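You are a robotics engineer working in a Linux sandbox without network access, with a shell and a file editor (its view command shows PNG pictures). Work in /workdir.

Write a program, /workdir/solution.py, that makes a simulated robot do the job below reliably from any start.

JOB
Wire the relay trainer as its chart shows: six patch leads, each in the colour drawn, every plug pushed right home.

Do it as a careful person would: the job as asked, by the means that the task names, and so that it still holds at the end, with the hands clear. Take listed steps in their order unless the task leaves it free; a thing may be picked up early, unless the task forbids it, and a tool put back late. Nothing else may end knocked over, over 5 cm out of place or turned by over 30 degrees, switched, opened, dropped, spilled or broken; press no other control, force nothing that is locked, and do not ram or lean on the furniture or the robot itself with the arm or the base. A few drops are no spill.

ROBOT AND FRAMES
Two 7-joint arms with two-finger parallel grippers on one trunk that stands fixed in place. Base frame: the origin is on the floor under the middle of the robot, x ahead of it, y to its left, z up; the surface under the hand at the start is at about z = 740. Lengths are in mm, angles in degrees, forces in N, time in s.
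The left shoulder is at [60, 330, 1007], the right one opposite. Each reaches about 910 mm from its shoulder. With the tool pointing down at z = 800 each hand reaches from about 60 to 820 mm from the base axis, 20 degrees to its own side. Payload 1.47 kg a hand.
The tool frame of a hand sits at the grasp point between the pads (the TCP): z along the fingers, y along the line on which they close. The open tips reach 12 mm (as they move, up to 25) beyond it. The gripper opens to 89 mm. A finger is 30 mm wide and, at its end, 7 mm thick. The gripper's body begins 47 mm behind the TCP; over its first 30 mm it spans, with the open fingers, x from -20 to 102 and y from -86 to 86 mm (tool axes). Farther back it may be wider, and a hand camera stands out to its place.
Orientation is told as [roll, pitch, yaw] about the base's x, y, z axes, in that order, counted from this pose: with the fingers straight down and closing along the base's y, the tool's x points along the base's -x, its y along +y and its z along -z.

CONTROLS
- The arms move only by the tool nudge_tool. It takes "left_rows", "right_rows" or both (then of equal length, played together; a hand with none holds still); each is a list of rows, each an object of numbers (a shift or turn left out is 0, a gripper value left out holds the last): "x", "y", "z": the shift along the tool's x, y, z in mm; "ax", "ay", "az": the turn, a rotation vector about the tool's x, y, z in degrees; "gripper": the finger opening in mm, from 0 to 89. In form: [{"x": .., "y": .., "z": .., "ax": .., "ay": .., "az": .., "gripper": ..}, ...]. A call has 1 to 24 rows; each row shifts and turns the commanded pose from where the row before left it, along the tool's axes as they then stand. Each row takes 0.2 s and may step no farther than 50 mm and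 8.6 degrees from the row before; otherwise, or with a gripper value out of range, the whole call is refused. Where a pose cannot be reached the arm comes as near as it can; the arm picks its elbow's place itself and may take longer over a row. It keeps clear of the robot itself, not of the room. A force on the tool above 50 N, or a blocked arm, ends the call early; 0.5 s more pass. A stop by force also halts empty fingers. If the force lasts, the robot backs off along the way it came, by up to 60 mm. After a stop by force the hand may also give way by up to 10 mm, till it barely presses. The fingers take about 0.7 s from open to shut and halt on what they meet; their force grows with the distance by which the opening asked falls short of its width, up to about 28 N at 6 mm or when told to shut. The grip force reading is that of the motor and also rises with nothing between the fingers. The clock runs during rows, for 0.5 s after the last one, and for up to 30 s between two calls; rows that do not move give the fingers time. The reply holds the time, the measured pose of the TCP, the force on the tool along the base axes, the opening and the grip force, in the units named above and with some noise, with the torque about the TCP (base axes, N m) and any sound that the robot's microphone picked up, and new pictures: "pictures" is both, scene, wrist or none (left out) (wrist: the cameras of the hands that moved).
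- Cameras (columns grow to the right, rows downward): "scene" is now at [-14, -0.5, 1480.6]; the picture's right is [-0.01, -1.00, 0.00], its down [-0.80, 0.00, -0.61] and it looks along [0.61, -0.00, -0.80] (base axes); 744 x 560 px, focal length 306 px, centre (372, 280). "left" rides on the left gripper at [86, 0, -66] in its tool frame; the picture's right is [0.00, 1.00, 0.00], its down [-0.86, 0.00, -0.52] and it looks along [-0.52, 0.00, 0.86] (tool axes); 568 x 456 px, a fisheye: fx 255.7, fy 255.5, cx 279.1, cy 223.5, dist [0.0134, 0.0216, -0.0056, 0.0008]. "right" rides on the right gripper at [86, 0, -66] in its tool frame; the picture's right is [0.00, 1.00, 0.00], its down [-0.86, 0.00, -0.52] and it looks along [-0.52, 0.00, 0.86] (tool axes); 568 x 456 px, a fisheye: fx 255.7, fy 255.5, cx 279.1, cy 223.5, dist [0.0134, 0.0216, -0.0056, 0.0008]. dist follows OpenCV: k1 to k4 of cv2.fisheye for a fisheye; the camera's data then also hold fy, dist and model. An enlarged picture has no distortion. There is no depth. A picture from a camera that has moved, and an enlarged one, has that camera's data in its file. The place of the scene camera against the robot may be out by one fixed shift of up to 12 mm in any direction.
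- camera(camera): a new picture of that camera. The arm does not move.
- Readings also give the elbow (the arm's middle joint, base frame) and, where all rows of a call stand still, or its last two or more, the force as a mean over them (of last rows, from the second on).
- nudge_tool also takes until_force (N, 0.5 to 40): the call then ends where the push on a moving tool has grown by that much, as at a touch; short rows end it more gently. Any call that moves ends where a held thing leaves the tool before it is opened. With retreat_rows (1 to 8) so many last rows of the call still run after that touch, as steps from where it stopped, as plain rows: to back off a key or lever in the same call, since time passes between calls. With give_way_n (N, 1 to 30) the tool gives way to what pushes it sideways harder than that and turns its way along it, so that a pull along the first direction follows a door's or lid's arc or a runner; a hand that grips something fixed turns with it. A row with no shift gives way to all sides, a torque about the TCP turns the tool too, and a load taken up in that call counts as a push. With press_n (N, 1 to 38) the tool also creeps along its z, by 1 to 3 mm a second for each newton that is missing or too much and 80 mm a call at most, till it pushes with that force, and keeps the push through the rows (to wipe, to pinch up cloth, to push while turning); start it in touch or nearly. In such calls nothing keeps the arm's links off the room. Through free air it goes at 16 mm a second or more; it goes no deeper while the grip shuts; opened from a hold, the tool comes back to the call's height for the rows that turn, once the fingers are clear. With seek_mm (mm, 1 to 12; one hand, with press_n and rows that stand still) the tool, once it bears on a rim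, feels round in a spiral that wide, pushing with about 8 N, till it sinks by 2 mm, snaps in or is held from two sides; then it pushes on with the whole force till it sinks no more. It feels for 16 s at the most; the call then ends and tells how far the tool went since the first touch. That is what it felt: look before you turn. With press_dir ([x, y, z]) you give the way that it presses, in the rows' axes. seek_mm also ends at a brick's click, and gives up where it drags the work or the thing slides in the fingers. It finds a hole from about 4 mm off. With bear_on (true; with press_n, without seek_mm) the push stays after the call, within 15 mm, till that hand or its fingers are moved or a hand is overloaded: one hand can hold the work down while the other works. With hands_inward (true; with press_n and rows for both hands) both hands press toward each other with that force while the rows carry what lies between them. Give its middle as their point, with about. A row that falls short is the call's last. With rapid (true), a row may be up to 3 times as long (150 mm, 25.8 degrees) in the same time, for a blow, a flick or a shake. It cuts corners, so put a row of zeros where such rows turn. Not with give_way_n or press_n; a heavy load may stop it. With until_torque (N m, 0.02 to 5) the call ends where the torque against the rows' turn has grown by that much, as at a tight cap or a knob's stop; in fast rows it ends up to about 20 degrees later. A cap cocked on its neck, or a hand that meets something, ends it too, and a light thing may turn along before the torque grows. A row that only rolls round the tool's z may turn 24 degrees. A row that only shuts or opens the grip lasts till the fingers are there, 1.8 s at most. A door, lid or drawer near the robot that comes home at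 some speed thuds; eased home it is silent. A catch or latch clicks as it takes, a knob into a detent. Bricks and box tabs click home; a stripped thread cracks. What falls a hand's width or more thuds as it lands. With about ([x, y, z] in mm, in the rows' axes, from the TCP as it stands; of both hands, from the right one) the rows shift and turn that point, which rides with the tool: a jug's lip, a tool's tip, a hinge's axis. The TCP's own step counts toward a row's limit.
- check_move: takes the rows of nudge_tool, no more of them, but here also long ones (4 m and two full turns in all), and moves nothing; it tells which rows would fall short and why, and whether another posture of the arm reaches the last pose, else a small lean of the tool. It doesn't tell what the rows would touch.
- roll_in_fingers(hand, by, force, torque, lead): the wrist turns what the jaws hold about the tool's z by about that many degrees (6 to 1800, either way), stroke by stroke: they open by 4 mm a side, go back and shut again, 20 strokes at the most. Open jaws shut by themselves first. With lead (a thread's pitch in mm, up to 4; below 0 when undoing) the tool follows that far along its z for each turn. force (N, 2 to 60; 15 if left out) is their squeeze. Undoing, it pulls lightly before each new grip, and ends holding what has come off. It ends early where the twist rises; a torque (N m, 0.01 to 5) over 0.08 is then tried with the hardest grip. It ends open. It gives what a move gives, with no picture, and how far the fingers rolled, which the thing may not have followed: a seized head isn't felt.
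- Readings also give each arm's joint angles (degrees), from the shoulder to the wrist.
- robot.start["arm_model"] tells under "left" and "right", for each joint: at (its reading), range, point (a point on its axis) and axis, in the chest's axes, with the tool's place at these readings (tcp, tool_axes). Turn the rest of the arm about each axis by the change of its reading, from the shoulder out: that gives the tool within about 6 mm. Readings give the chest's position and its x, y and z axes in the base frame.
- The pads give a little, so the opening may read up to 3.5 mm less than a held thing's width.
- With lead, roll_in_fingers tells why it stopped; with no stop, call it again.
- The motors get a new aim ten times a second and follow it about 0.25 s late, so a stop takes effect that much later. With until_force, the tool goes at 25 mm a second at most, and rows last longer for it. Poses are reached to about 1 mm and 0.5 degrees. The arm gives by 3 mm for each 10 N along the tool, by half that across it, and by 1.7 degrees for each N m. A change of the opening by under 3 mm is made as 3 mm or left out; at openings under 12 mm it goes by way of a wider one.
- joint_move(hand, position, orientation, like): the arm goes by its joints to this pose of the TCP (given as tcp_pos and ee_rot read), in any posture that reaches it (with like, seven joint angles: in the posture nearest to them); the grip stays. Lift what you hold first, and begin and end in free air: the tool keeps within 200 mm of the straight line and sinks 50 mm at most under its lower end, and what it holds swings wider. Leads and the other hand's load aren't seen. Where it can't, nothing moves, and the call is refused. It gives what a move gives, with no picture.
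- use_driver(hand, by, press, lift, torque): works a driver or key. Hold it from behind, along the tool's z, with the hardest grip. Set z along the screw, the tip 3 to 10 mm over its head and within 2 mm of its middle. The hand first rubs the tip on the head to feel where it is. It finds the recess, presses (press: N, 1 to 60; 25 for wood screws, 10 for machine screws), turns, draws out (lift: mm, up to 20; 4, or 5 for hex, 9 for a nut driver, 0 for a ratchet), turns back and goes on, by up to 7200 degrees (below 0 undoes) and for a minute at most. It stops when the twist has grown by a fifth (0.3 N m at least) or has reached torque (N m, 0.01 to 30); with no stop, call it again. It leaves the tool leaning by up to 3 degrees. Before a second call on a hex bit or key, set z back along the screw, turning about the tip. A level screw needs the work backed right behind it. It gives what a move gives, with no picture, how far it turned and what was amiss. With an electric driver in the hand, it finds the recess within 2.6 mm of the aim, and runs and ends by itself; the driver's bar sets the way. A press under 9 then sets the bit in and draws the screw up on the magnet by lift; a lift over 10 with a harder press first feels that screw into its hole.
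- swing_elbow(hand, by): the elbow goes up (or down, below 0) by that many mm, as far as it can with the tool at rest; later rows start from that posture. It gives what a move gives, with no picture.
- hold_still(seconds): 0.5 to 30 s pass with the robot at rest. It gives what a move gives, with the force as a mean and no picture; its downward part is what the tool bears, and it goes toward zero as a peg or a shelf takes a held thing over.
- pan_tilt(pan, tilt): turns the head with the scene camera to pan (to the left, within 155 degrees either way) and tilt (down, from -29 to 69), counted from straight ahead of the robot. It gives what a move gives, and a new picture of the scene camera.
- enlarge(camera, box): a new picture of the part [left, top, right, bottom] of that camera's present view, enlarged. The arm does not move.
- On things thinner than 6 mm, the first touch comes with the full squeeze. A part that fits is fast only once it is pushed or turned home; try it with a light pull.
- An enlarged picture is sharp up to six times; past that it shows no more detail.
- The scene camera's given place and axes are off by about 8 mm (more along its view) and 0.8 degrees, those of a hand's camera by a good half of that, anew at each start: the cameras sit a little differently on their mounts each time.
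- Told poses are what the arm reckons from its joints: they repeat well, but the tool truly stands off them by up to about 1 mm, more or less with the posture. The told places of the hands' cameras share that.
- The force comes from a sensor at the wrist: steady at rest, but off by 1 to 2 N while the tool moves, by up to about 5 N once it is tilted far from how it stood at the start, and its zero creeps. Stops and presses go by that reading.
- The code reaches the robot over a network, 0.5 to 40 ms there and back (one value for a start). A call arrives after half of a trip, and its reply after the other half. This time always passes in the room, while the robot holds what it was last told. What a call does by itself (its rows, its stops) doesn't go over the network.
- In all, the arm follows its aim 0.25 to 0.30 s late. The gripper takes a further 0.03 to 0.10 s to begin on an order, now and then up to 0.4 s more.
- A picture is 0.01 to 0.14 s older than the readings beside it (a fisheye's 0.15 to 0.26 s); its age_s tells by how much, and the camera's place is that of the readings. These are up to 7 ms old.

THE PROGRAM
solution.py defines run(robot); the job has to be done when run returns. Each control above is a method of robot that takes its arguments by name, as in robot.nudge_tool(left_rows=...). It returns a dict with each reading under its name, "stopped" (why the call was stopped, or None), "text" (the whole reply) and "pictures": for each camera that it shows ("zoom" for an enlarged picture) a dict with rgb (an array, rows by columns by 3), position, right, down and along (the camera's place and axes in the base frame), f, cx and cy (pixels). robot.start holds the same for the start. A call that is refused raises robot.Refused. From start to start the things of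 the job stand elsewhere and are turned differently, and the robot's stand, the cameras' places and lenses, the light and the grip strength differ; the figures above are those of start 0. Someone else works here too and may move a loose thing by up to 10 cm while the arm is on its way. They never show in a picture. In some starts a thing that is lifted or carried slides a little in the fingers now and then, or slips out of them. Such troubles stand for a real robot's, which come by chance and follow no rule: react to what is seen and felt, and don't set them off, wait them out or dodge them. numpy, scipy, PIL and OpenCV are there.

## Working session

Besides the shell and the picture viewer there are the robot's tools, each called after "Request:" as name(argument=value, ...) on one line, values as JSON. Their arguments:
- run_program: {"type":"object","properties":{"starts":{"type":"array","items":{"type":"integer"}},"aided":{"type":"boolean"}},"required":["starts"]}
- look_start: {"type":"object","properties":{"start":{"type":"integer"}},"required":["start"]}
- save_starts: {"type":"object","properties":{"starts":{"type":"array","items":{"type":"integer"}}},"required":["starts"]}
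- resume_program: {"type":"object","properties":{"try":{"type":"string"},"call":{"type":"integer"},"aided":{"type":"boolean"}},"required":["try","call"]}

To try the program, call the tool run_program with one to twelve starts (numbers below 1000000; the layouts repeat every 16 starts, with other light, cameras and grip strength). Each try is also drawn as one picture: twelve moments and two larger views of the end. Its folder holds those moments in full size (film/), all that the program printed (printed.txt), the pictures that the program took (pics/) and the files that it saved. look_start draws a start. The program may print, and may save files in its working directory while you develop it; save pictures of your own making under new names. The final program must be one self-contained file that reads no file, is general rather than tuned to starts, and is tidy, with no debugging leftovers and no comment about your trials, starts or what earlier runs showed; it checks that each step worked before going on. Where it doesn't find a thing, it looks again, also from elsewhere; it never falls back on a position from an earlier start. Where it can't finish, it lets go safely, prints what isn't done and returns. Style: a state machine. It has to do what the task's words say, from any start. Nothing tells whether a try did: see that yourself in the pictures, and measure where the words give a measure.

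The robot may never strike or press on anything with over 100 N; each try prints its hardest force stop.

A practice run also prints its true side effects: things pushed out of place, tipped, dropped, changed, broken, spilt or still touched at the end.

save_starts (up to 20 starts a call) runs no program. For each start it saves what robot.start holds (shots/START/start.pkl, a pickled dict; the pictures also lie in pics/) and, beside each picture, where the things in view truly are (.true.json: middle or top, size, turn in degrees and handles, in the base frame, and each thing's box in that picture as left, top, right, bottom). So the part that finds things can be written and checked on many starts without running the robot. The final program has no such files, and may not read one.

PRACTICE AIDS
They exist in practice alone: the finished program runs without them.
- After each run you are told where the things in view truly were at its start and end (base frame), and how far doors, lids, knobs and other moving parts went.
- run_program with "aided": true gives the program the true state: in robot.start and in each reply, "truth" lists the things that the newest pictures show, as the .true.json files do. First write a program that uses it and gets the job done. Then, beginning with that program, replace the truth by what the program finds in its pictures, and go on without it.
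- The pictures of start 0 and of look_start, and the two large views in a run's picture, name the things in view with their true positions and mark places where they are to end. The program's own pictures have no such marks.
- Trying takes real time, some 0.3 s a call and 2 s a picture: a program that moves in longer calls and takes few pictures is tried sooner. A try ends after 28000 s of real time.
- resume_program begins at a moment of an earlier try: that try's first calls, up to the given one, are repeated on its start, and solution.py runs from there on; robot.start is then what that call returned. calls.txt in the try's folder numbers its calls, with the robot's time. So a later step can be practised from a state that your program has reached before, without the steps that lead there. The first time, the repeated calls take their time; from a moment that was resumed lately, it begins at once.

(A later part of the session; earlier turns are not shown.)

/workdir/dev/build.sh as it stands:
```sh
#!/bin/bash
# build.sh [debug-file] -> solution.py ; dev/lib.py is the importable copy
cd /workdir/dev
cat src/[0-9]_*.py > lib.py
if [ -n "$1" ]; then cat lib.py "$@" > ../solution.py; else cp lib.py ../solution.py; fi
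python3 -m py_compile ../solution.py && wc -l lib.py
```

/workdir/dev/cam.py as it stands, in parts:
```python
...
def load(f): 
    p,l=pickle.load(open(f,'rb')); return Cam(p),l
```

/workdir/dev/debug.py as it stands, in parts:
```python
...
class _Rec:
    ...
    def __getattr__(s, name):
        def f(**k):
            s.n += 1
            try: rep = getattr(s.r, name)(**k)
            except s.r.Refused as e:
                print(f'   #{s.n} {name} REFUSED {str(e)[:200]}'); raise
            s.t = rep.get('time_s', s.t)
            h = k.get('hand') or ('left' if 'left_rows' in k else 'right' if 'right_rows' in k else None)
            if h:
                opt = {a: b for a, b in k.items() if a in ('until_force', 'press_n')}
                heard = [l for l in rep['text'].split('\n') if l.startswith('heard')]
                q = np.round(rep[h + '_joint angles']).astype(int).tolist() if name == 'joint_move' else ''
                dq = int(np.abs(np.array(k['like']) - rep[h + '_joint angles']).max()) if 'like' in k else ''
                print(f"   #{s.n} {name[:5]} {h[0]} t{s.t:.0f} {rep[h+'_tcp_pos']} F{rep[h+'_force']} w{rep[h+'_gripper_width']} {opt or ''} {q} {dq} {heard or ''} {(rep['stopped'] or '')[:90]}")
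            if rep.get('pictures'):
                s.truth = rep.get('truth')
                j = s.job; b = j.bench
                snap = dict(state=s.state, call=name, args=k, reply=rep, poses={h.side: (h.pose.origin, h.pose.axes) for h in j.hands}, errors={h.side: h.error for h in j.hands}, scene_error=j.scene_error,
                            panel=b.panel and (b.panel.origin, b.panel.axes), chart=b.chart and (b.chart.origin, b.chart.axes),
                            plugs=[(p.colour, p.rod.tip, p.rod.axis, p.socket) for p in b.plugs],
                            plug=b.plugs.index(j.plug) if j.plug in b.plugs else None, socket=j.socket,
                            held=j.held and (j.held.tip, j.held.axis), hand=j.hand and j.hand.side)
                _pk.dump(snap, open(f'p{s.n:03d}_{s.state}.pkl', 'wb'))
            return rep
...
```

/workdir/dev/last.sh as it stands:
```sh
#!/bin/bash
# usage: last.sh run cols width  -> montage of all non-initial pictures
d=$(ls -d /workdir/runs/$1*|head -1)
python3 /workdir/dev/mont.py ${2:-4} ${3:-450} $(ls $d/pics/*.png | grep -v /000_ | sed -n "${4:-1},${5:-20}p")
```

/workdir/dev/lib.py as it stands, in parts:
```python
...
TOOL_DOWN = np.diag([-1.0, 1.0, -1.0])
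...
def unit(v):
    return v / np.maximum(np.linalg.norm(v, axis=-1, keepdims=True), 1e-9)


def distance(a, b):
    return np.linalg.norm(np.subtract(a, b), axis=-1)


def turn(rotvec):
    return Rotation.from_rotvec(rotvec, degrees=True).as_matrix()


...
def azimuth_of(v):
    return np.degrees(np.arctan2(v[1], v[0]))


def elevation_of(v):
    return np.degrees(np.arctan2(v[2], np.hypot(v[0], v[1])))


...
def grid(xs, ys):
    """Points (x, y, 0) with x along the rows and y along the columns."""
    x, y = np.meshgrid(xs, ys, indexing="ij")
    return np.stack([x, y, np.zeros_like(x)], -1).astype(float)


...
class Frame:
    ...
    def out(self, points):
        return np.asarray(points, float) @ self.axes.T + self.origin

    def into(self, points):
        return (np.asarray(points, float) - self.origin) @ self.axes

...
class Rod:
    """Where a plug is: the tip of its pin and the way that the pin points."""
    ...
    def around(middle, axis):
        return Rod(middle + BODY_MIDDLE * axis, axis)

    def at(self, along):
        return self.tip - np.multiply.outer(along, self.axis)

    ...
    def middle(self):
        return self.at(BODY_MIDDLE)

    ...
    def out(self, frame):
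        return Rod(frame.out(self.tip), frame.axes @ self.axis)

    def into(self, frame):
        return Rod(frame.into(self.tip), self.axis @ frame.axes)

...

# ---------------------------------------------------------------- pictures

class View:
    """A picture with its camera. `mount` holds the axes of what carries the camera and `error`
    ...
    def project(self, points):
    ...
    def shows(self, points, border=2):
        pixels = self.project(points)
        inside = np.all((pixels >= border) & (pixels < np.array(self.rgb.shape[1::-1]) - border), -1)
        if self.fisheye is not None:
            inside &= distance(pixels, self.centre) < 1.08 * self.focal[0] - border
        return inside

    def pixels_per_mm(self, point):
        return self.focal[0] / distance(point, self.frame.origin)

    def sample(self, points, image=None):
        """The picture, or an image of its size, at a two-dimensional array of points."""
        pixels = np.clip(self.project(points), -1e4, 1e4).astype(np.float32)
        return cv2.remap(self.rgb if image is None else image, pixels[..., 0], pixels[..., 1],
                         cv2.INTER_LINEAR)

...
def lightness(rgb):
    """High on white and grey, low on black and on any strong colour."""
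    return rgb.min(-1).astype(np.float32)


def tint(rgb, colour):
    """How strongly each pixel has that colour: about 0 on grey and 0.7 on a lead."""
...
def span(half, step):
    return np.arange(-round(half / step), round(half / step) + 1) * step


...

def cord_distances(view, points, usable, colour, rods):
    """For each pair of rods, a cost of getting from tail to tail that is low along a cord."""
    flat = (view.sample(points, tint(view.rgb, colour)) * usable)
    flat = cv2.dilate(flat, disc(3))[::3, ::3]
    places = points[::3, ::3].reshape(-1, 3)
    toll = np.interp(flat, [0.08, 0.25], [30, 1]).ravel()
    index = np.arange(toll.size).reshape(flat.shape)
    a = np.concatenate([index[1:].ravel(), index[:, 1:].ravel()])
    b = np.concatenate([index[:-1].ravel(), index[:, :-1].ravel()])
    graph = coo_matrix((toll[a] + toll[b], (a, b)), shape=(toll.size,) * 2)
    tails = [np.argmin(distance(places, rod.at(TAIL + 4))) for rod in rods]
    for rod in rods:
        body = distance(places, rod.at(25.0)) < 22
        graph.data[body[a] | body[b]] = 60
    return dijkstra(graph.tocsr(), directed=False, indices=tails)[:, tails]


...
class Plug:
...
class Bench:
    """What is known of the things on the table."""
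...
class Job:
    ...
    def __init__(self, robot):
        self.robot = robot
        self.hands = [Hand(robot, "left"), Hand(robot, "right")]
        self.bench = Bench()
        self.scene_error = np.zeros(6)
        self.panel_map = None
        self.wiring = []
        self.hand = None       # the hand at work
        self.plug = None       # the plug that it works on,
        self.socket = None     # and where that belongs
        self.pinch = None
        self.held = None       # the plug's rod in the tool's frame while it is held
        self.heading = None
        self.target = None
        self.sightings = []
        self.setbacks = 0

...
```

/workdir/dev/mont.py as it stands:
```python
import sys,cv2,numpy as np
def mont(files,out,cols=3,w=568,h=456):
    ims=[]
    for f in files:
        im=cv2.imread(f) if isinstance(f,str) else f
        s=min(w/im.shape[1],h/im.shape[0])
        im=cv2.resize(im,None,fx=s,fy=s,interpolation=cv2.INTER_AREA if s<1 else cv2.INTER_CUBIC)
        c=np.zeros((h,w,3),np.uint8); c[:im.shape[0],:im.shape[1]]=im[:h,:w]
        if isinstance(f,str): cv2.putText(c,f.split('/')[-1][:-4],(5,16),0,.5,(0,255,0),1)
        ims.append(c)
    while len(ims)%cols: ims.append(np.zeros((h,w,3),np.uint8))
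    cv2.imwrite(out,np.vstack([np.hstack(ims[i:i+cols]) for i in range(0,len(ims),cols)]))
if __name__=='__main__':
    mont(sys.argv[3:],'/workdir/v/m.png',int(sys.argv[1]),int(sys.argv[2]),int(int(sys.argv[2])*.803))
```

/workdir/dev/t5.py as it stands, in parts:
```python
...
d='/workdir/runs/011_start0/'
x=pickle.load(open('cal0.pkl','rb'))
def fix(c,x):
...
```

```bash
cd /workdir; sed -n 1,85p runs/013_start0/printed.txt | cut -c1-210; dev/last.sh 013 3 560 15 23
```

```text
> find_trainer 
   #1 joint l t3 [380.1, 600.2, 1000.1] F[0.1, 0.3, -0.4] w88.9  [-39, -11, -1, 123, 0, 68, -40] 0  
   #2 joint r t6 [380.0, -600.3, 999.7] F[-0.1, 0.1, 0.2] w88.9  [-39, -11, -1, 123, 0, 68, -40] 1  
> calibrate 
   #4 joint r t10 [599.3, -95.6, 921.2] F[-0.1, 0.1, -0.2] w88.9  [22, 25, 2, 91, -1, 64, -66] 0  
   #6 joint r t13 [514.9, 14.1, 936.0] F[-0.2, 0.2, 0.0] w88.9  [39, 20, -2, 96, 1, 64, 36] 1  
   #8 joint r t15 [585.0, 35.8, 911.8] F[-0.1, 0.2, 0.1] w88.9  [32, 32, 0, 84, 10, 59, 118] 0  
   #10 joint r t19 [576.1, -3.8, 881.1] F[1.2, 0.0, -0.3] w88.9  [39, 32, 0, 134, 16, -51, -4] 0  
   #12 joint r t21 [478.5, -301.2, 941.0] F[0.5, 0.0, -0.2] w88.9  [2, -25, 2, 160, -2, 12, -8] 0  
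   #13 joint r t23 [380.2, -599.9, 1000.3] F[-0.2, 0.1, 0.1] w88.9  [-39, -11, -1, 123, 0, 68, -40] 1  
   #14 joint l t26 [584.0, 136.8, 921.6] F[-0.1, -0.1, 0.0] w88.9  [19, 19, 2, 100, 0, 61, -70] 0  
   #16 joint l t30 [506.6, 23.4, 936.2] F[0.0, 0.2, 0.0] w88.9  [37, 15, -3, 103, 1, 62, 34] 1  
   #18 joint l t32 [576.7, 5.2, 911.0] F[0.3, 0.3, 0.2] w88.9  [30, 26, 0, 93, 10, 56, 114] 0  
   #20 joint l t35 [566.1, 45.2, 881.4] F[1.0, 1.1, 1.6] w88.9  [34, 29, -1, 141, 9, -54, -1] 0  
  err [[-4.46, -0.01, 1.81, -0.3, -0.22, -0.53], [-6.21, -4.72, 6.85, -0.12, 0.28, 0.51]] [636.1  26.2 786.1] 1.5090312342982912
> read_chart 
   #22 joint l t38 [472.7, 322.5, 940.4] F[0.6, 0.6, 0.7] w88.9  [0, -26, 1, 161, -6, 13, -7] 0  
   #23 joint l t39 [379.4, 600.3, 999.9] F[0.0, -0.1, -0.3] w88.9  [-39, -11, -1, 123, 0, 68, -40] 2  
   [('red', '+1', 'S3'), ('red', '+2', '11'), ('yellow', 'A1', 'S4'), ('yellow', 'X1', '14'), ('blue', '-1', 'A2'), ('blue', '-2', 'X2')] [ 12.  -12.1  -8.    0.5   0.2   0.6] [ 923.9   69.4 1014.3] 0.0
> find_leads 
   rmid[442.5 151.4 746.4] az-72 el0; rmid[488.1 166.2 746.4] az-73 el0; rmid[ 651.1 -269.1  746.4] az80 el-0; rmid[ 698.4 -277.2  746.4] az80 el-0; ymid[604.8 254.9 746.4] az-92 el0; ymid[652.7 253.  746.4] az
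> choose 
> find_plug ('red', '+1', 'mid[442.5 151.4 746.4] az-72 el0')
   #30 joint l t46 [439.6, 161.9, 852.4] F[0.3, 0.3, 0.4] w88.9  [23, -5, -3, 148, 33, 29, 100] 4  
   Style(lean=20, roll=0, skew=0, flip=False) depth 6.6
   truth [436.0, 162.0, 746.0] 90 est-truth [-1.5 -0.7  0.4]
> pinch_plug ('red', '+1', 'mid[434.5 161.3 746.4] az-74 el-0')
   #32 nudge l t48 [431.1, 171.5, 787.6] F[0.5, 0.4, 0.4] w21.4     
   #34 nudge l t49 [433.8, 165.6, 789.9] F[0.2, 0.2, 0.1] w21.4     
   #35 nudge l t51 [433.0, 170.1, 771.3] F[-0.1, 0.2, 0.2] w21.4 {'until_force': 3}    
   #36 nudge l t52 [432.9, 170.1, 771.3] F[-0.1, 0.3, 0.2] w12.5     
   #37 nudge l t54 [432.3, 170.5, 841.3] F[0.1, 0.3, -0.1] w12.5     
   held [-31.3   0.   32.2] [-0.94, 0.0, 0.342] now mid[434.2 164.5 819.8] az-73 el-13 target None
   truth [436.0, 162.0, 746.0] 90 est-truth [-1.5  1.6  3.7]
> carry ('red', '+1', 'mid[434.5 163.6 749.7] az-73 el-13')
   #38 joint_move REFUSED it found no way there; nothing moved
   #39 joint_move REFUSED it found no way there; nothing moved
   #40 joint_move REFUSED it found no way there; nothing moved
   #41 joint l t57 [506.5, 180.1, 850.9] F[0.9, 0.9, 0.5] w12.5  [88, 9, -56, 149, 55, -7, 38] 0  
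   #42 joint l t60 [580.9, 188.7, 860.5] F[0.6, 1.6, 1.0] w12.5  [52, 38, -23, 144, 30, -62, 13] 1  
> aim 
  !! setback 0 the trainer does not stand still
   held [-31.3   0.   32.2] [-0.94, 0.0, 0.342] now mid[600.5 189.4 849.5] az-167 el-90 target None
   truth [603.0, 189.0, 846.0] 13 est-truth [-2.5  0.4  3.5]
> carry ('red', '+1', 'mid[434.5 163.6 749.7] az-73 el-13')
   #44 joint l t61 [572.2, 196.6, 861.4] F[0.8, 1.2, 1.0] w12.5  [28, 35, 1, 144, 32, -70, -1] 0  
> aim 
   held [-31.3   0.   32.2] [-0.94, 0.0, 0.342] now mid[591.8 197.4 850.5] az21 el-90 target [623.1 175.9 785.3]
   truth [594.0, 197.0, 847.0] 13 est-truth [-2.2  0.4  3.5]
> start_plug 
   #47 nudge l t63 [603.3, 174.6, 830.5] F[0.8, 1.4, 1.1] w12.5     
   #48 nudge l t64 [603.5, 174.7, 829.4] F[0.4, 1.3, 3.9] w12.5     
   #49 nudge l t65 [603.6, 174.5, 829.1] F[0.9, 1.3, 1.5] w12.5 {'until_force': 3}    stopped in row 3 (left hand): the force on the tool changed by as much as was asked; the c
   #50 nudge l t66 [604.0, 175.2, 833.6] F[0.2, 0.9, 1.0] w12.5     
   #51 nudge l t66 [606.2, 175.3, 829.7] F[0.5, 1.4, 1.1] w12.5     
   #52 nudge l t67 [605.9, 175.3, 828.8] F[0.6, 1.5, 1.3] w12.5 {'until_force': 3}    stopped in row 3 (left hand): the force on the tool changed by as much as was asked; the c
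   #53 nudge l t68 [605.9, 175.3, 833.8] F[0.5, 1.3, 1.1] w12.5     
   #54 nudge l t69 [601.2, 174.4, 828.8] F[0.4, 1.6, 1.7] w12.5     
   #55 nudge l t70 [601.3, 174.3, 828.5] F[0.6, 1.7, 1.2] w12.5 {'until_force': 3}    stopped in row 3 (left hand): the force on the tool changed by as much as was asked; the c
   #56 nudge l t71 [601.3, 174.5, 834.0] F[0.6, 1.5, 1.1] w12.5     
   #57 nudge l t72 [603.3, 177.6, 828.6] F[0.8, 1.2, 1.3] w12.5     
   #58 nudge l t72 [603.1, 178.0, 828.4] F[0.6, 1.2, 1.3] w12.5 {'until_force': 3}    stopped in row 3 (left hand): the force on the tool changed by as much as was asked; the c
   #59 nudge l t73 [602.9, 177.6, 833.4] F[0.6, 1.4, 1.0] w12.5     
   #60 nudge l t74 [603.8, 173.0, 828.8] F[0.8, 1.6, 1.2] w12.5     
   #61 nudge l t75 [603.7, 173.1, 828.4] F[0.6, 1.4, 1.3] w12.5 {'until_force': 3}    stopped in row 3 (left hand): the force on the tool changed by as much as was asked; the c
   #62 nudge l t76 [603.6, 172.9, 833.2] F[0.5, 1.3, 1.2] w12.5     
   #63 nudge l t77 [603.5, 173.1, 863.7] F[0.5, 1.3, 0.9] w12.5     
  !! setback 1 the bore of socket +1 cannot be found
> carry ('red', '+1', 'mid[434.5 163.6 749.7] az-73 el-13')
   #64 joint l t78 [572.9, 198.4, 861.1] F[0.5, 1.3, 1.2] w12.5  [28, 35, 1, 144, 31, -70, -1] 0  
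> aim 
   held [-31.3   0.   32.2] [-0.94, 0.0, 0.342] now mid[592.5 199.1 850.1] az-88 el-90 target [622.1 175.8 785.3]
   truth [594.0, 199.0, 847.0] 20 est-truth [-1.5  0.1  3.1]
> start_plug 
   #67 nudge l t80 [602.3, 175.3, 830.3] F[0.5, 1.4, 1.1] w12.5     
   #68 nudge l t80 [602.5, 174.4, 829.5] F[0.4, 1.2, 1.4] w12.5     
   #69 nudge l t82 [602.3, 174.2, 828.3] F[0.6, 1.3, 1.4] w12.5 {'until_force': 3}    stopped in row 3 (left hand): the force on the tool changed by as much as was asked; the c
   #70 nudge l t82 [602.2, 174.6, 833.2] F[0.7, 1.5, 1.2] w12.5     
   #71 nudge l t83 [605.5, 175.6, 829.3] F[0.4, 1.2, 1.2] w12.5     
   #72 nudge l t84 [605.2, 175.7, 828.4] F[0.3, 1.4, 1.4] w12.5 {'until_force': 3}    stopped in row 3 (left hand): the force on the tool changed by as much as was asked; the c
   #73 nudge l t85 [604.7, 175.6, 832.4] F[0.6, 1.4, 1.2] w12.5     
   #74 nudge l t86 [600.8, 174.9, 830.0] F[0.8, 1.2, 1.4] w12.5     
   #75 nudge l t87 [600.9, 174.8, 828.2] F[0.4, 1.6, 1.8] w12.5 {'until_force': 3}    stopped in row 3 (left hand): the force on the tool changed by as much as was asked; the c
   #76 nudge l t88 [600.9, 174.8, 833.2] F[0.6, 1.5, 1.2] w12.5     
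   #77 nudge l t88 [602.6, 176.8, 828.8] F[0.3, 1.5, 1.0] w12.5     
```

View /workdir/v/m.png

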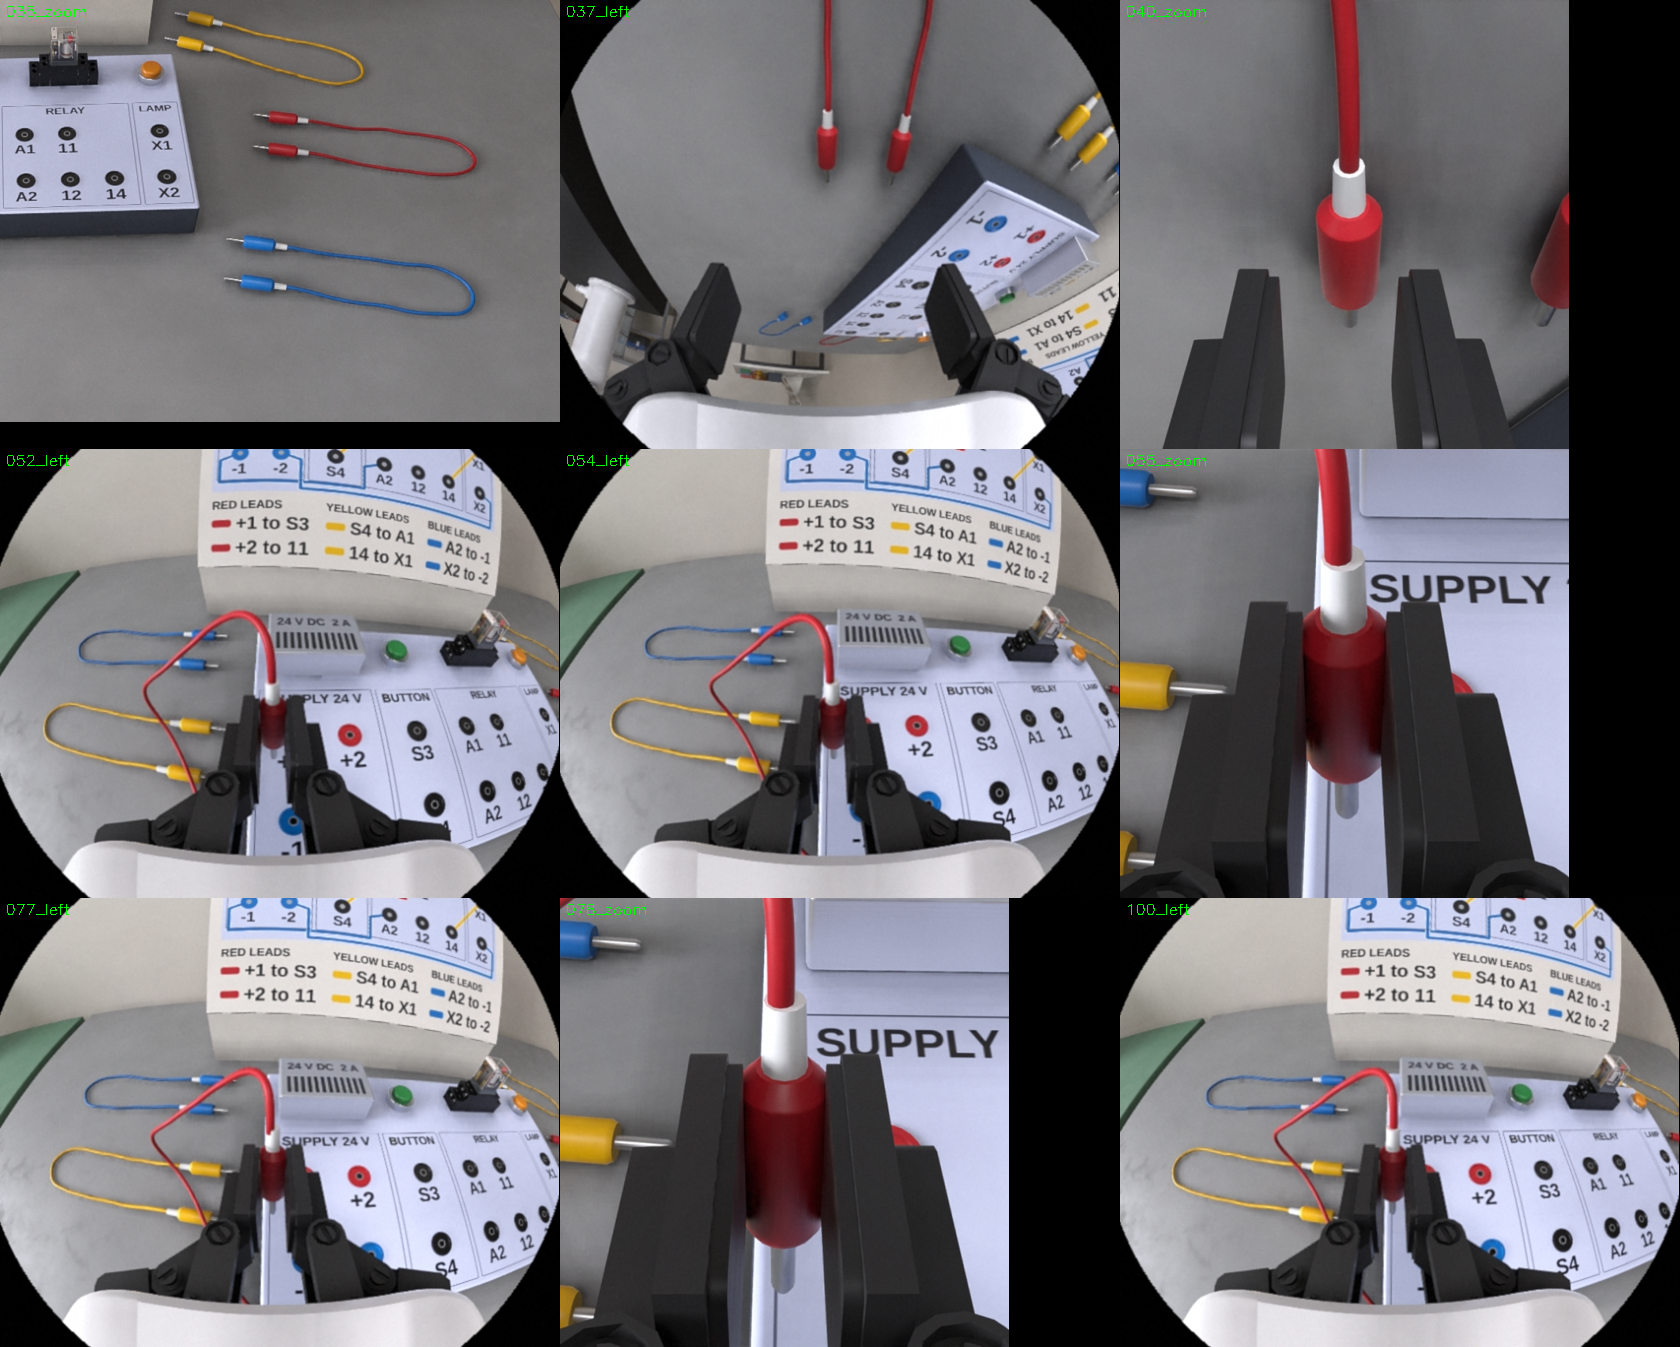

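```bash
cd /workdir/dev; cat > edge.py <<'E'
PROFILE = np.array([  # distance from the tip, radius
    (-0.01, 0), (0, 1.2), (1.5, 2), (16, 2), (16.01, 5.3), (18.5, 6.6), (45, 6.6), (48, 4.1),
    (48.01, 3.25), (59, 2.85), (59.01, 1.8), (75, 1.8), (75.01, 0)])
PART_ENDS = [16.005, 48.005, 59.005]  # pin, body, sleeve, cord
COLOURED = np.array([0, 1, 0, 1, 0])   # the same, and the background


def plug_edges(rod, eye, body_sides=True):
    """Points where the eye sees an edge of the plug, the directions across these edges, and whether
    the lead's colour lies on that side (1), on the other (-1) or on neither (0)."""
    near = unit(np.cross(rod.axis, np.cross(eye - rod.middle, rod.axis)))
    side = np.cross(rod.axis, near)
    angles = np.radians(np.arange(0, 360, 15))[:, None]
    circle, round_it = np.cos(angles) * near + np.sin(angles) * side, np.cos(angles) * side - np.sin(angles) * near
    lengths = np.r_[3:16:2, 49:59:1, 60:64:1.5, np.arange(20, 45, 2.5) if body_sides else []]
    rings = PROFILE[[1, 3, 4, 5, 6, 7, 8, 9, 10]]
    points = np.concatenate([rod.at(along) + radius * circle for along, radius in rings] + [
        rod.at(lengths) + sign * np.interp(lengths, *PROFILE.T)[:, None] * side for sign in (1, -1)])
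    tangents = np.concatenate([round_it] * len(rings) + [np.tile(rod.axis, (2 * len(lengths), 1))])
    rays = unit(points - eye)
    normals = unit(np.cross(rays, tangents))

    def part_seen(points):
        samples = points[:, None] + np.arange(-35, 35, 0.2)[:, None] * rays[:, None] - rod.tip
        along = -samples @ rod.axis
        inside = np.sum(samples ** 2, -1) - along ** 2 < np.interp(along, *PROFILE.T) ** 2
        first = along[np.arange(len(points)), inside.argmax(1)]
        return np.where(inside.any(1), np.searchsorted(PART_ENDS, first), 4)

    ahead, behind = part_seen(points + 0.15 * normals), part_seen(points - 0.15 * normals)
    edge = ahead != behind
    return points[edge], normals[edge], (COLOURED[ahead] - COLOURED[behind])[edge]


def lead_contrast(view, colour, blur):
    """An image that is high on the lead's colour and low on white."""
    return cv2.GaussianBlur(tint(view.rgb, colour) - lightness(view.rgb) / 255, (0, 0), blur)


def edge_strength(view, image, points, normals, signs, width):
    step = view.sample(points + width * normals, image) - view.sample(points - width * normals, image)
    return np.where(signs == 0, np.abs(step), signs * step)


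def trace_plug(views, colour, guess, stiffness, body_sides=True):
    """Move the rod onto the plug's edges in the views. `stiffness` holds it to the guess: it is a
    matrix on the shift of its middle and the change of its axis. Gives the rod and the share of
    its edges that were found."""
    rod, images = guess, [lead_contrast(view, colour, 0.8) for view in views]
    for reach in 2.5, 1.8, 1.2, 0.8, 0.8:
        rows, gaps, weights = [], [], []
        for view, image in zip(views, images):
            points, normals, signs = plug_edges(rod, view.frame.origin, body_sides)
            offsets = span(reach, 0.1)
            width = max(0.25, 0.8 / view.pixels_per_mm(rod.middle))
            strength = edge_strength(view, image, points[:, None] + offsets[:, None] * normals[:, None],
                                     normals[:, None], signs[:, None], width)
            best = np.argmax(strength * (1 - 0.3 * (offsets / reach) ** 2), axis=1)
            clear = np.clip(strength.max(1) / 0.2, 0, 1) * (best > 0) * (best < len(offsets) - 1)
            rows.append(np.c_[normals, normals * ((points - rod.middle) @ rod.axis)[:, None]])
            gaps.append(offsets[best])
            weights.append(clear * view.shows(points) * 0.25 / width)
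        rows, gaps, weights = map(np.concatenate, (rows, gaps, weights))
        drift = np.r_[rod.middle - guess.middle, rod.axis - guess.axis]
        keep_length = np.r_[0, 0, 0, 1e3 * rod.axis]
        change = np.zeros(6)
        for _ in range(6):
            trust = weights / np.hypot(1, (rows @ change - gaps) / (0.2 * reach)) ** 1.5
            change = np.linalg.lstsq(np.vstack([rows * trust[:, None], stiffness, keep_length]),
                                     np.r_[gaps * trust, -stiffness @ drift, 0], rcond=None)[0]
        rod = Rod.around(rod.middle + change[:3], unit(rod.axis + change[3:]))
    return rod, np.mean((weights > 0.3 * weights.max()) & (np.abs(rows @ change - gaps) < 0.4))


def held_plug(view, colour, tool, expected):
    """How the plug sits between the fingers, in the tool's frame, and the share of its edges found."""
    image, across = lead_contrast(view, colour, 0.45 * view.pixels_per_mm(tool.origin)), tool.axes[:, 1]
    expected = expected.out(tool)
    shifts = grid(span(18, 1.0), span(10, 1.0)).reshape(-1, 3)[:, :2]
    guesses = []
    for pitch in span(39, 3.0):
        axis = turn(across * pitch) @ expected.axis
        rod = Rod(expected.at(38.0) + 38 * axis, axis)
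        points, normals, signs = plug_edges(rod, view.frame.origin, body_sides=False)
        moves = shifts @ [axis, np.cross(axis, across)]
        score = np.clip(edge_strength(view, image, points + moves[:, None], normals, signs, 0.5), -0.1, 0.25).mean(1)
        score -= 0.0006 * (np.linalg.norm(moves, axis=1) + abs(pitch) / 2)
        guesses.append((score.max(), Rod(rod.tip + moves[score.argmax()], axis)))
    stiffness = np.vstack([np.diag([0.03] * 3 + [1] * 3), np.r_[0, 0, 0, 40 * across]])
    fits = [trace_plug([view], colour, rod, stiffness, body_sides=False)
            for _, rod in sorted(guesses, key=lambda guess: -guess[0])[:3]]
    rod, share = max(fits, key=lambda fit: fit[1])
    return rod.into(tool), share
E
cat > dbg.py <<'E'
import pickle,glob,time,sys,os
from lib import *
np.set_printoptions(precision=2,suppress=True,linewidth=180)
class Snap:
    def __init__(s,f):
        d=pickle.load(open(f,'rb')); s.__dict__.update(d); s.f=f
        cam=d['args'].get('camera','scene'); pic=list(d['reply']['pictures'].values())[0]
        s.tool=Frame(*d['poses'][cam]) if cam!='scene' else None
        s.view=View(pic,np.eye(3),d['scene_error']) if cam=='scene' else View(pic,s.tool.axes,d['errors'][cam])
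        s.bench=b=Bench(); b.panel=d['panel'] and Frame(*d['panel']); b.chart=d['chart'] and Frame(*d['chart'])
        b.plugs=[Plug(c,Rod(t,a),socket=k) for c,t,a,k in d['plugs']]
        for i,p in enumerate(b.plugs): p.mate=b.plugs[i^1]
        s.P=None if d['plug'] is None else b.plugs[d['plug']]
        s.H=d['held'] and Rod(*d['held'])
        T=d['reply'].get('truth') or []; s.T=T['things'] if isinstance(T,dict) else T
    def true(s,rod,colour=None):
        T=[t for t in s.T if t['name']==(colour or s.P.colour)+' plug']
        if not T: return None
        t=min(T,key=lambda t:distance(t['centre'],rod.at(29.5))); return rod.at(29.5)-t['centre'],t.get('tilt')
def rundir(r): return glob.glob(f'/workdir/runs/{r}*')[0]
def snap(r,n): return Snap(glob.glob(rundir(r)+f'/p{n:03d}_*.pkl')[0])
def snaps(r,state='',call=None):
    for f in sorted(glob.glob(rundir(r)+f'/p*_{state}*.pkl')):
        s=Snap(f)
        if call is None or s.call==call: yield s
def say(rod): return f'mid{rod.at(29.5)} az{azimuth_of(rod.axis):.1f} el{elevation_of(rod.axis):.1f}'
def overlay(view,rod,sides=True,size=420,half=45,text=''):
    c=view.project(rod.middle); k=size/2/(half*view.pixels_per_mm(rod.middle))
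    im=cv2.warpAffine(view.rgb,np.c_[k*np.eye(2),size/2-k*c],(size,size),flags=cv2.INTER_CUBIC)[...,::-1].copy()
    for p in (view.project(plug_edges(rod,view.frame.origin,sides)[0])-c)*k+size/2: cv2.circle(im,(int(p[0]*8),int(p[1]*8)),8,(0,255,0),-1,cv2.LINE_AA,3)
    cv2.putText(im,text,(3,14),0,.45,(255,255,255),1)
    return im
def sheet(ims,cols=4):
    h=max(i.shape[0] for i in ims);w=max(i.shape[1] for i in ims)
    ims=[np.pad(i,((0,h-i.shape[0]),(0,w-i.shape[1]),(0,0))) for i in ims]
    while len(ims)%cols: ims.append(np.zeros_like(ims[0]))
    cv2.imwrite('/workdir/v/m.png',np.vstack([np.hstack(ims[i:i+cols]) for i in range(0,len(ims),cols)]))
E
python3 - <<'E'
s=open('src/2_plugs.py').read()
i=s.index('def cord_distances')
open('src/2_plugs.py','w').write(s[:i]+open('edge.py').read()+'\n\n'+s[i:])
E
./build.sh debug.py; cat > u3.py <<'E'
from dbg import *
a,b=snap('013',31),snap('013',33)
ims=[]
for st in (np.diag([.03]*3+[1]*3),np.diag([.03,.03,5,1,1,300])):
    t=time.time();r,sh=trace_plug([a.view,b.view],'red',b.P.rod,st);print(say(r),sh,b.true(r),time.time()-t)
ims+=[overlay(a.view,r),overlay(b.view,r)]
r,sh=trace_plug([b.view],'red',b.P.rod,np.diag([.03]*3+[1]*3));print('single',say(r),sh,b.true(r))
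for s in list(snaps('013','aim','enlarge'))[:6]:
    t=time.time();r,sh=held_plug(s.view,'red',s.tool,s.H);w=r.out(s.tool)
    print(r.tip,r.axis,round(sh,2),'tilt %.1f'%(90+elevation_of(w.axis)),s.true(w),round(time.time()-t,1))
    ims.append(overlay(s.view,w,False,half=30))
sheet(ims)
E
python3 u3.py
```

```text
1554 lib.py
mid[436.07 160.86 745.99] az-72.7 el0.4 0.5665399239543726 (array([ 0.07, -1.14, -0.01]), 90) 0.11228656768798828
mid[435.84 161.55 746.43] az-72.7 el-0.0 0.5893536121673004 (array([-0.16, -0.45,  0.43]), 90) 0.10529899597167969
single mid[436.19 160.53 745.78] az-72.7 el0.6 0.9457364341085271 (array([ 0.19, -1.47, -0.22]), 90)
[-38.38   0.23  30.6 ] [-1.    0.01  0.09] 0.64 tilt 14.7 (array([ 1.37,  0.59, -3.57]), 13) 0.6
[-37.62  -0.23  25.44] [-1.    0.   -0.01] 0.83 tilt 20.7 (array([ 0.35,  0.52, -2.36]), 20) 0.6
[-36.53  -0.17  24.48] [-1. -0. -0.] 0.88 tilt 20.1 (array([-0.61,  0.09, -0.88]), 20) 0.5
[-37.57  -0.27  25.42] [-1.    0.   -0.01] 0.72 tilt 20.7 (array([ 0.01, -0.07, -2.17]), 20) 0.6
[-37.94  -0.41  25.38] [-1.    0.   -0.02] 0.67 tilt 21.0 (array([ 0.7 ,  0.59, -2.17]), 20) 0.6
[-37.29  -0.13  24.96] [-1.    0.   -0.01] 0.88 tilt 20.7 (array([-0.31, -0.17, -1.96]), 20) 0.6
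```

View /workdir/v/m.png

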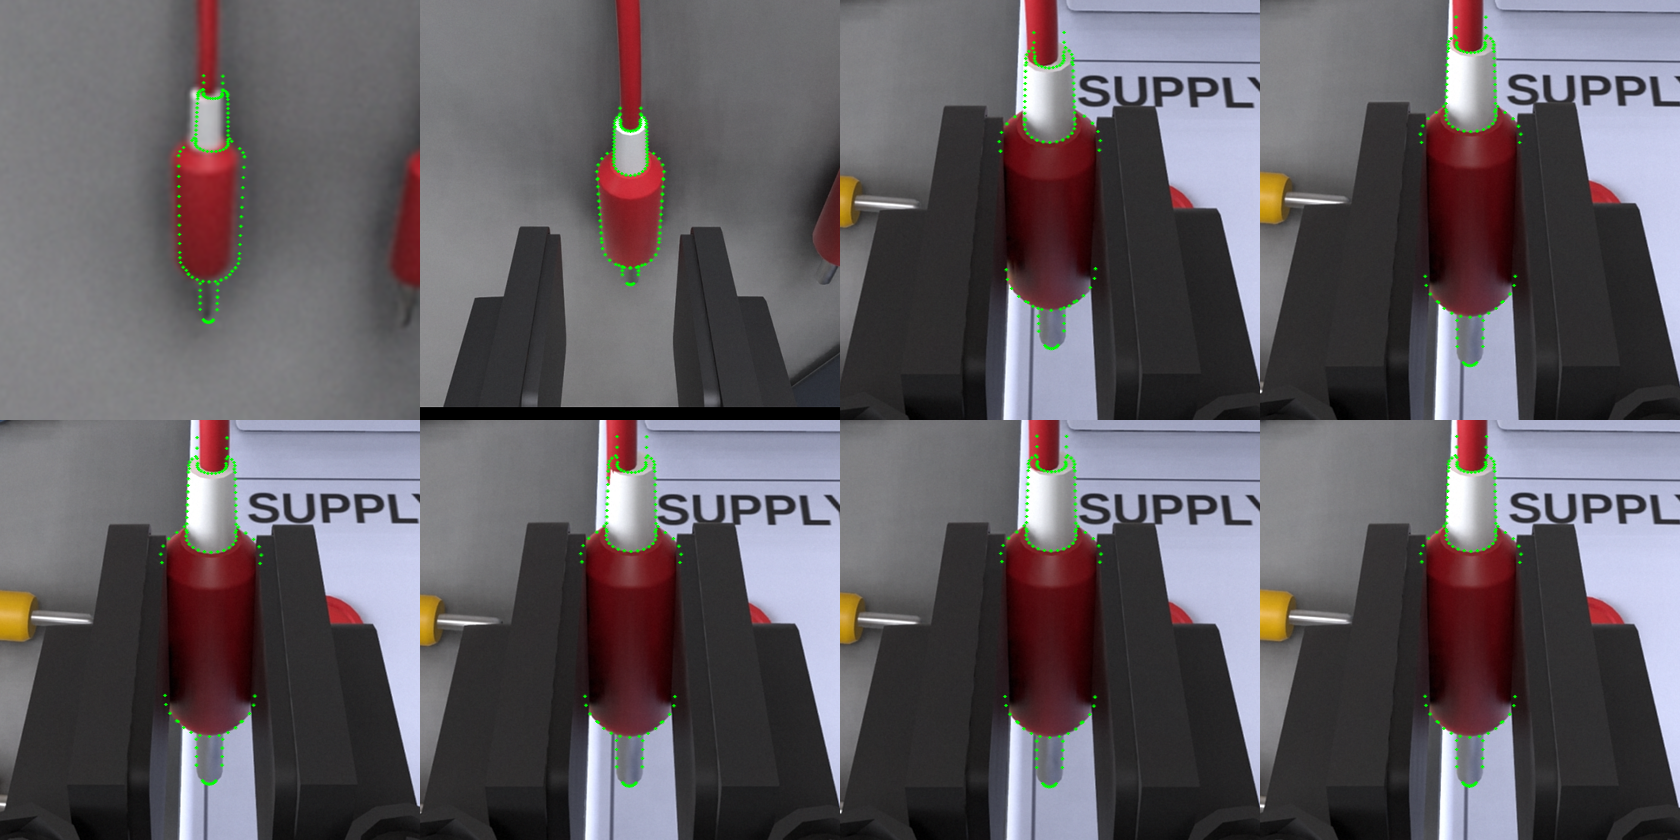

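```bash
cd /workdir/dev; cat > u4.py <<'E'
from dbg import *
import lib
def groups(view,rod,sides=True):
    pts,nr,sg=plug_edges(rod,view.frame.origin,sides)
    im=lead_contrast(view,'red',.8); off=span(.8,.02)
    st=edge_strength(view,im,pts[:,None]+off[:,None]*nr[:,None],nr[:,None],sg[:,None],.15)
    g=off[st.argmax(1)]
    s=(rod.tip-pts)@rod.axis; rad=pts-rod.at(s); r=np.linalg.norm(rad,axis=1)
    out={}
    for name,m in dict(tip=s<1,pin=(s>2)&(s<15.5),f16=(abs(s-16)<.1)&(r>3),f18=abs(s-18.5)<.1,body=(s>19)&(s<44.9),r45=abs(s-45)<.05,base=(abs(s-48)<.1)&(r<3.5),sl1=(s>48.5)&(s<53.5),sl2=(s>53.5)&(s<58.5),top=(abs(s-59)<.1)&(r>2.2),cb=(abs(s-59)<.1)&(r<2.2),cord=s>59.5).items():
        m=m&(st.max(1)>.08)
        if m.sum()<2: continue
        A=np.c_[np.sum(nr*unit(rad),1),-nr@rod.axis][m]
        A2=np.c_[A,nr[m]@unit(np.cross(rod.axis,view.frame.origin-rod.middle))]
        x=np.linalg.lstsq(np.vstack([A2,np.eye(3)*.05]),np.r_[g[m],0,0,0],rcond=None)[0]
        out[name]=f'dr{x[0]:+.2f} ds{x[1]:+.2f}'
    print(out)
b=snap('013',33)
r,sh=trace_plug([b.view],'red',b.P.rod,np.diag([.03,.03,50,1,1,1000])*0+np.diag([.03]*3+[1]*3));print(say(r));groups(b.view,r)
r,sh=trace_plug([b.view],'red',Rod.around(np.r_[r.middle[:2],746.6],unit(r.axis*[1,1,0])),np.diag([.03,.03,50,1,1,1000]));print(say(r));groups(b.view,r)
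cal=pickle.load(open('cal0.pkl','rb'))
d='/workdir/runs/007_start0/'
def ld(n,h,e):
    p,l=pickle.load(open(d+n+'.pkl','rb'))
    t=Frame(np.array(l[h+'_tcp_pos']),Rotation.from_euler('xyz',l[h+'_ee_rot'],degrees=True).as_matrix()@TOOL_DOWN)
    return View(p,t.axes,e),t
v1,t1=ld('d2','left',b.errors['left']);v2,t2=ld('f','right',b.errors['right'])
H=Rod(np.array([-32,0,36.]),np.array([-.94,0,.342]))
h,sh=held_plug(v1,'red',t1,H);w=h.out(t1);print(say(w),h,sh);groups(v1,w,False)
w2,sh=trace_plug([v2],'red',w,np.diag([.03]*3+[1]*3));w2,sh=trace_plug([v2],'red',w2,np.diag([.03]*3+[1]*3));print(say(w2),w2.into(t1),sh);groups(v2,w2)
ims=[overlay(b.view,r,size=600,half=30),overlay(v1,w,False,size=600,half=25),overlay(v2,w2,size=600,half=35)]
for s in list(snaps('013','aim','enlarge'))[:4]:
    r,sh=held_plug(s.view,'red',s.tool,s.H);w=r.out(s.tool);groups(s.view,w,False)
sheet(ims,3)
E
python3 u4.py
```

```text
mid[436.19 160.53 745.78] az-72.7 el0.6
{'pin': 'dr+0.05 ds+0.00', 'f16': 'dr+0.12 ds+0.29', 'f18': 'dr+0.02 ds+0.09', 'body': 'dr-0.11 ds-0.00', 'r45': 'dr+0.06 ds+0.12', 'base': 'dr+0.10 ds+0.08', 'sl1': 'dr+0.07 ds-0.00', 'sl2': 'dr+0.05 ds+0.00', 'top': 'dr-0.03 ds-0.92', 'cb': 'dr-0.00 ds+0.05', 'cord': 'dr-0.07 ds-0.00'}
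mid[435.8  161.75 746.6 ] az-72.7 el-0.0
{'pin': 'dr+0.11 ds+0.00', 'f16': 'dr+0.14 ds+0.34', 'f18': 'dr-0.04 ds+0.05', 'body': 'dr-0.18 ds-0.00', 'r45': 'dr-0.02 ds+0.08', 'base': 'dr+0.05 ds+0.10', 'sl1': 'dr+0.02 ds-0.00', 'sl2': 'dr+0.00 ds-0.00', 'top': 'dr-0.08 ds-0.90', 'cb': 'dr-0.03 ds+0.02', 'cord': 'dr-0.10 ds+0.00'}
mid[625.12 177.57 822.27] az-16.6 el-87.4 Rod(tip=array([-33.89,   0.3 ,  40.22]), axis=array([-0.92,  0.  ,  0.38])) 0.7362637362637363
{'f18': 'dr+0.05 ds+2.56', 'r45': 'dr-0.37 ds+1.47', 'base': 'dr+0.13 ds+0.30', 'sl1': 'dr+0.14 ds+0.00', 'sl2': 'dr-0.04 ds+0.00', 'top': 'dr-0.11 ds-0.85', 'cb': 'dr-0.16 ds+1.16', 'cord': 'dr+0.01 ds+0.00'}
mid[623.11 171.81 821.57] az43.9 el-85.3 Rod(tip=array([-34.66,   4.27,  39.93]), axis=array([-0.92, -0.07,  0.38])) 0.25547445255474455
{'tip': 'dr+0.26 ds+0.03', 'pin': 'dr-0.25 ds-0.00', 'f16': 'dr-1.25 ds-1.54', 'f18': 'dr-0.18 ds-0.11', 'body': 'dr-0.41 ds-0.00', 'base': 'dr+2.95 ds-0.24', 'sl1': 'dr+0.03 ds+0.00', 'sl2': 'dr+0.01 ds+0.00', 'top': 'dr-0.19 ds-0.69', 'cb': 'dr+0.95 ds+0.11'}
{'tip': 'dr+0.23 ds+0.39', 'pin': 'dr+0.37 ds-0.00', 'f16': 'dr+0.38 ds+0.71', 'f18': 'dr-0.46 ds-1.08', 'r45': 'dr-0.41 ds+0.62', 'base': 'dr+0.16 ds+0.15', 'sl1': 'dr+0.19 ds-0.00', 'sl2': 'dr+0.20 ds-0.00', 'top': 'dr-0.09 ds+1.12', 'cb': 'dr-0.09 ds+0.41', 'cord': 'dr+0.01 ds+0.00'}
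{'tip': 'dr+0.73 ds+0.91', 'pin': 'dr+0.05 ds-0.00', 'f16': 'dr+0.26 ds+0.56', 'f18': 'dr-0.57 ds-1.01', 'r45': 'dr-0.52 ds+0.58', 'base': 'dr+0.14 ds+0.07', 'sl1': 'dr+0.11 ds-0.00', 'sl2': 'dr+0.11 ds-0.00', 'top': 'dr-0.26 ds-0.01', 'cb': 'dr+0.00 ds+0.12', 'cord': 'dr+0.00 ds+0.00'}
{'tip': 'dr-0.05 ds-0.34', 'pin': 'dr+0.01 ds-0.00', 'f16': 'dr+0.25 ds+0.65', 'f18': 'dr-0.38 ds-0.38', 'r45': 'dr-0.61 ds+0.45', 'base': 'dr+0.08 ds-0.07', 'sl1': 'dr+0.03 ds-0.00', 'sl2': 'dr+0.03 ds-0.00', 'top': 'dr-0.35 ds-0.02', 'cb': 'dr-0.07 ds+0.19', 'cord': 'dr-0.04 ds+0.00'}
{'tip': 'dr+0.10 ds+0.04', 'pin': 'dr+0.37 ds-0.00', 'f16': 'dr+0.25 ds+0.54', 'f18': 'dr-0.71 ds-1.24', 'r45': 'dr-0.55 ds+0.55', 'base': 'dr+0.11 ds+0.07', 'sl1': 'dr+0.15 ds+0.00', 'sl2': 'dr+0.06 ds-0.00', 'top': 'dr+0.37 ds+0.53', 'cb': 'dr-0.65 ds-0.05'}
```

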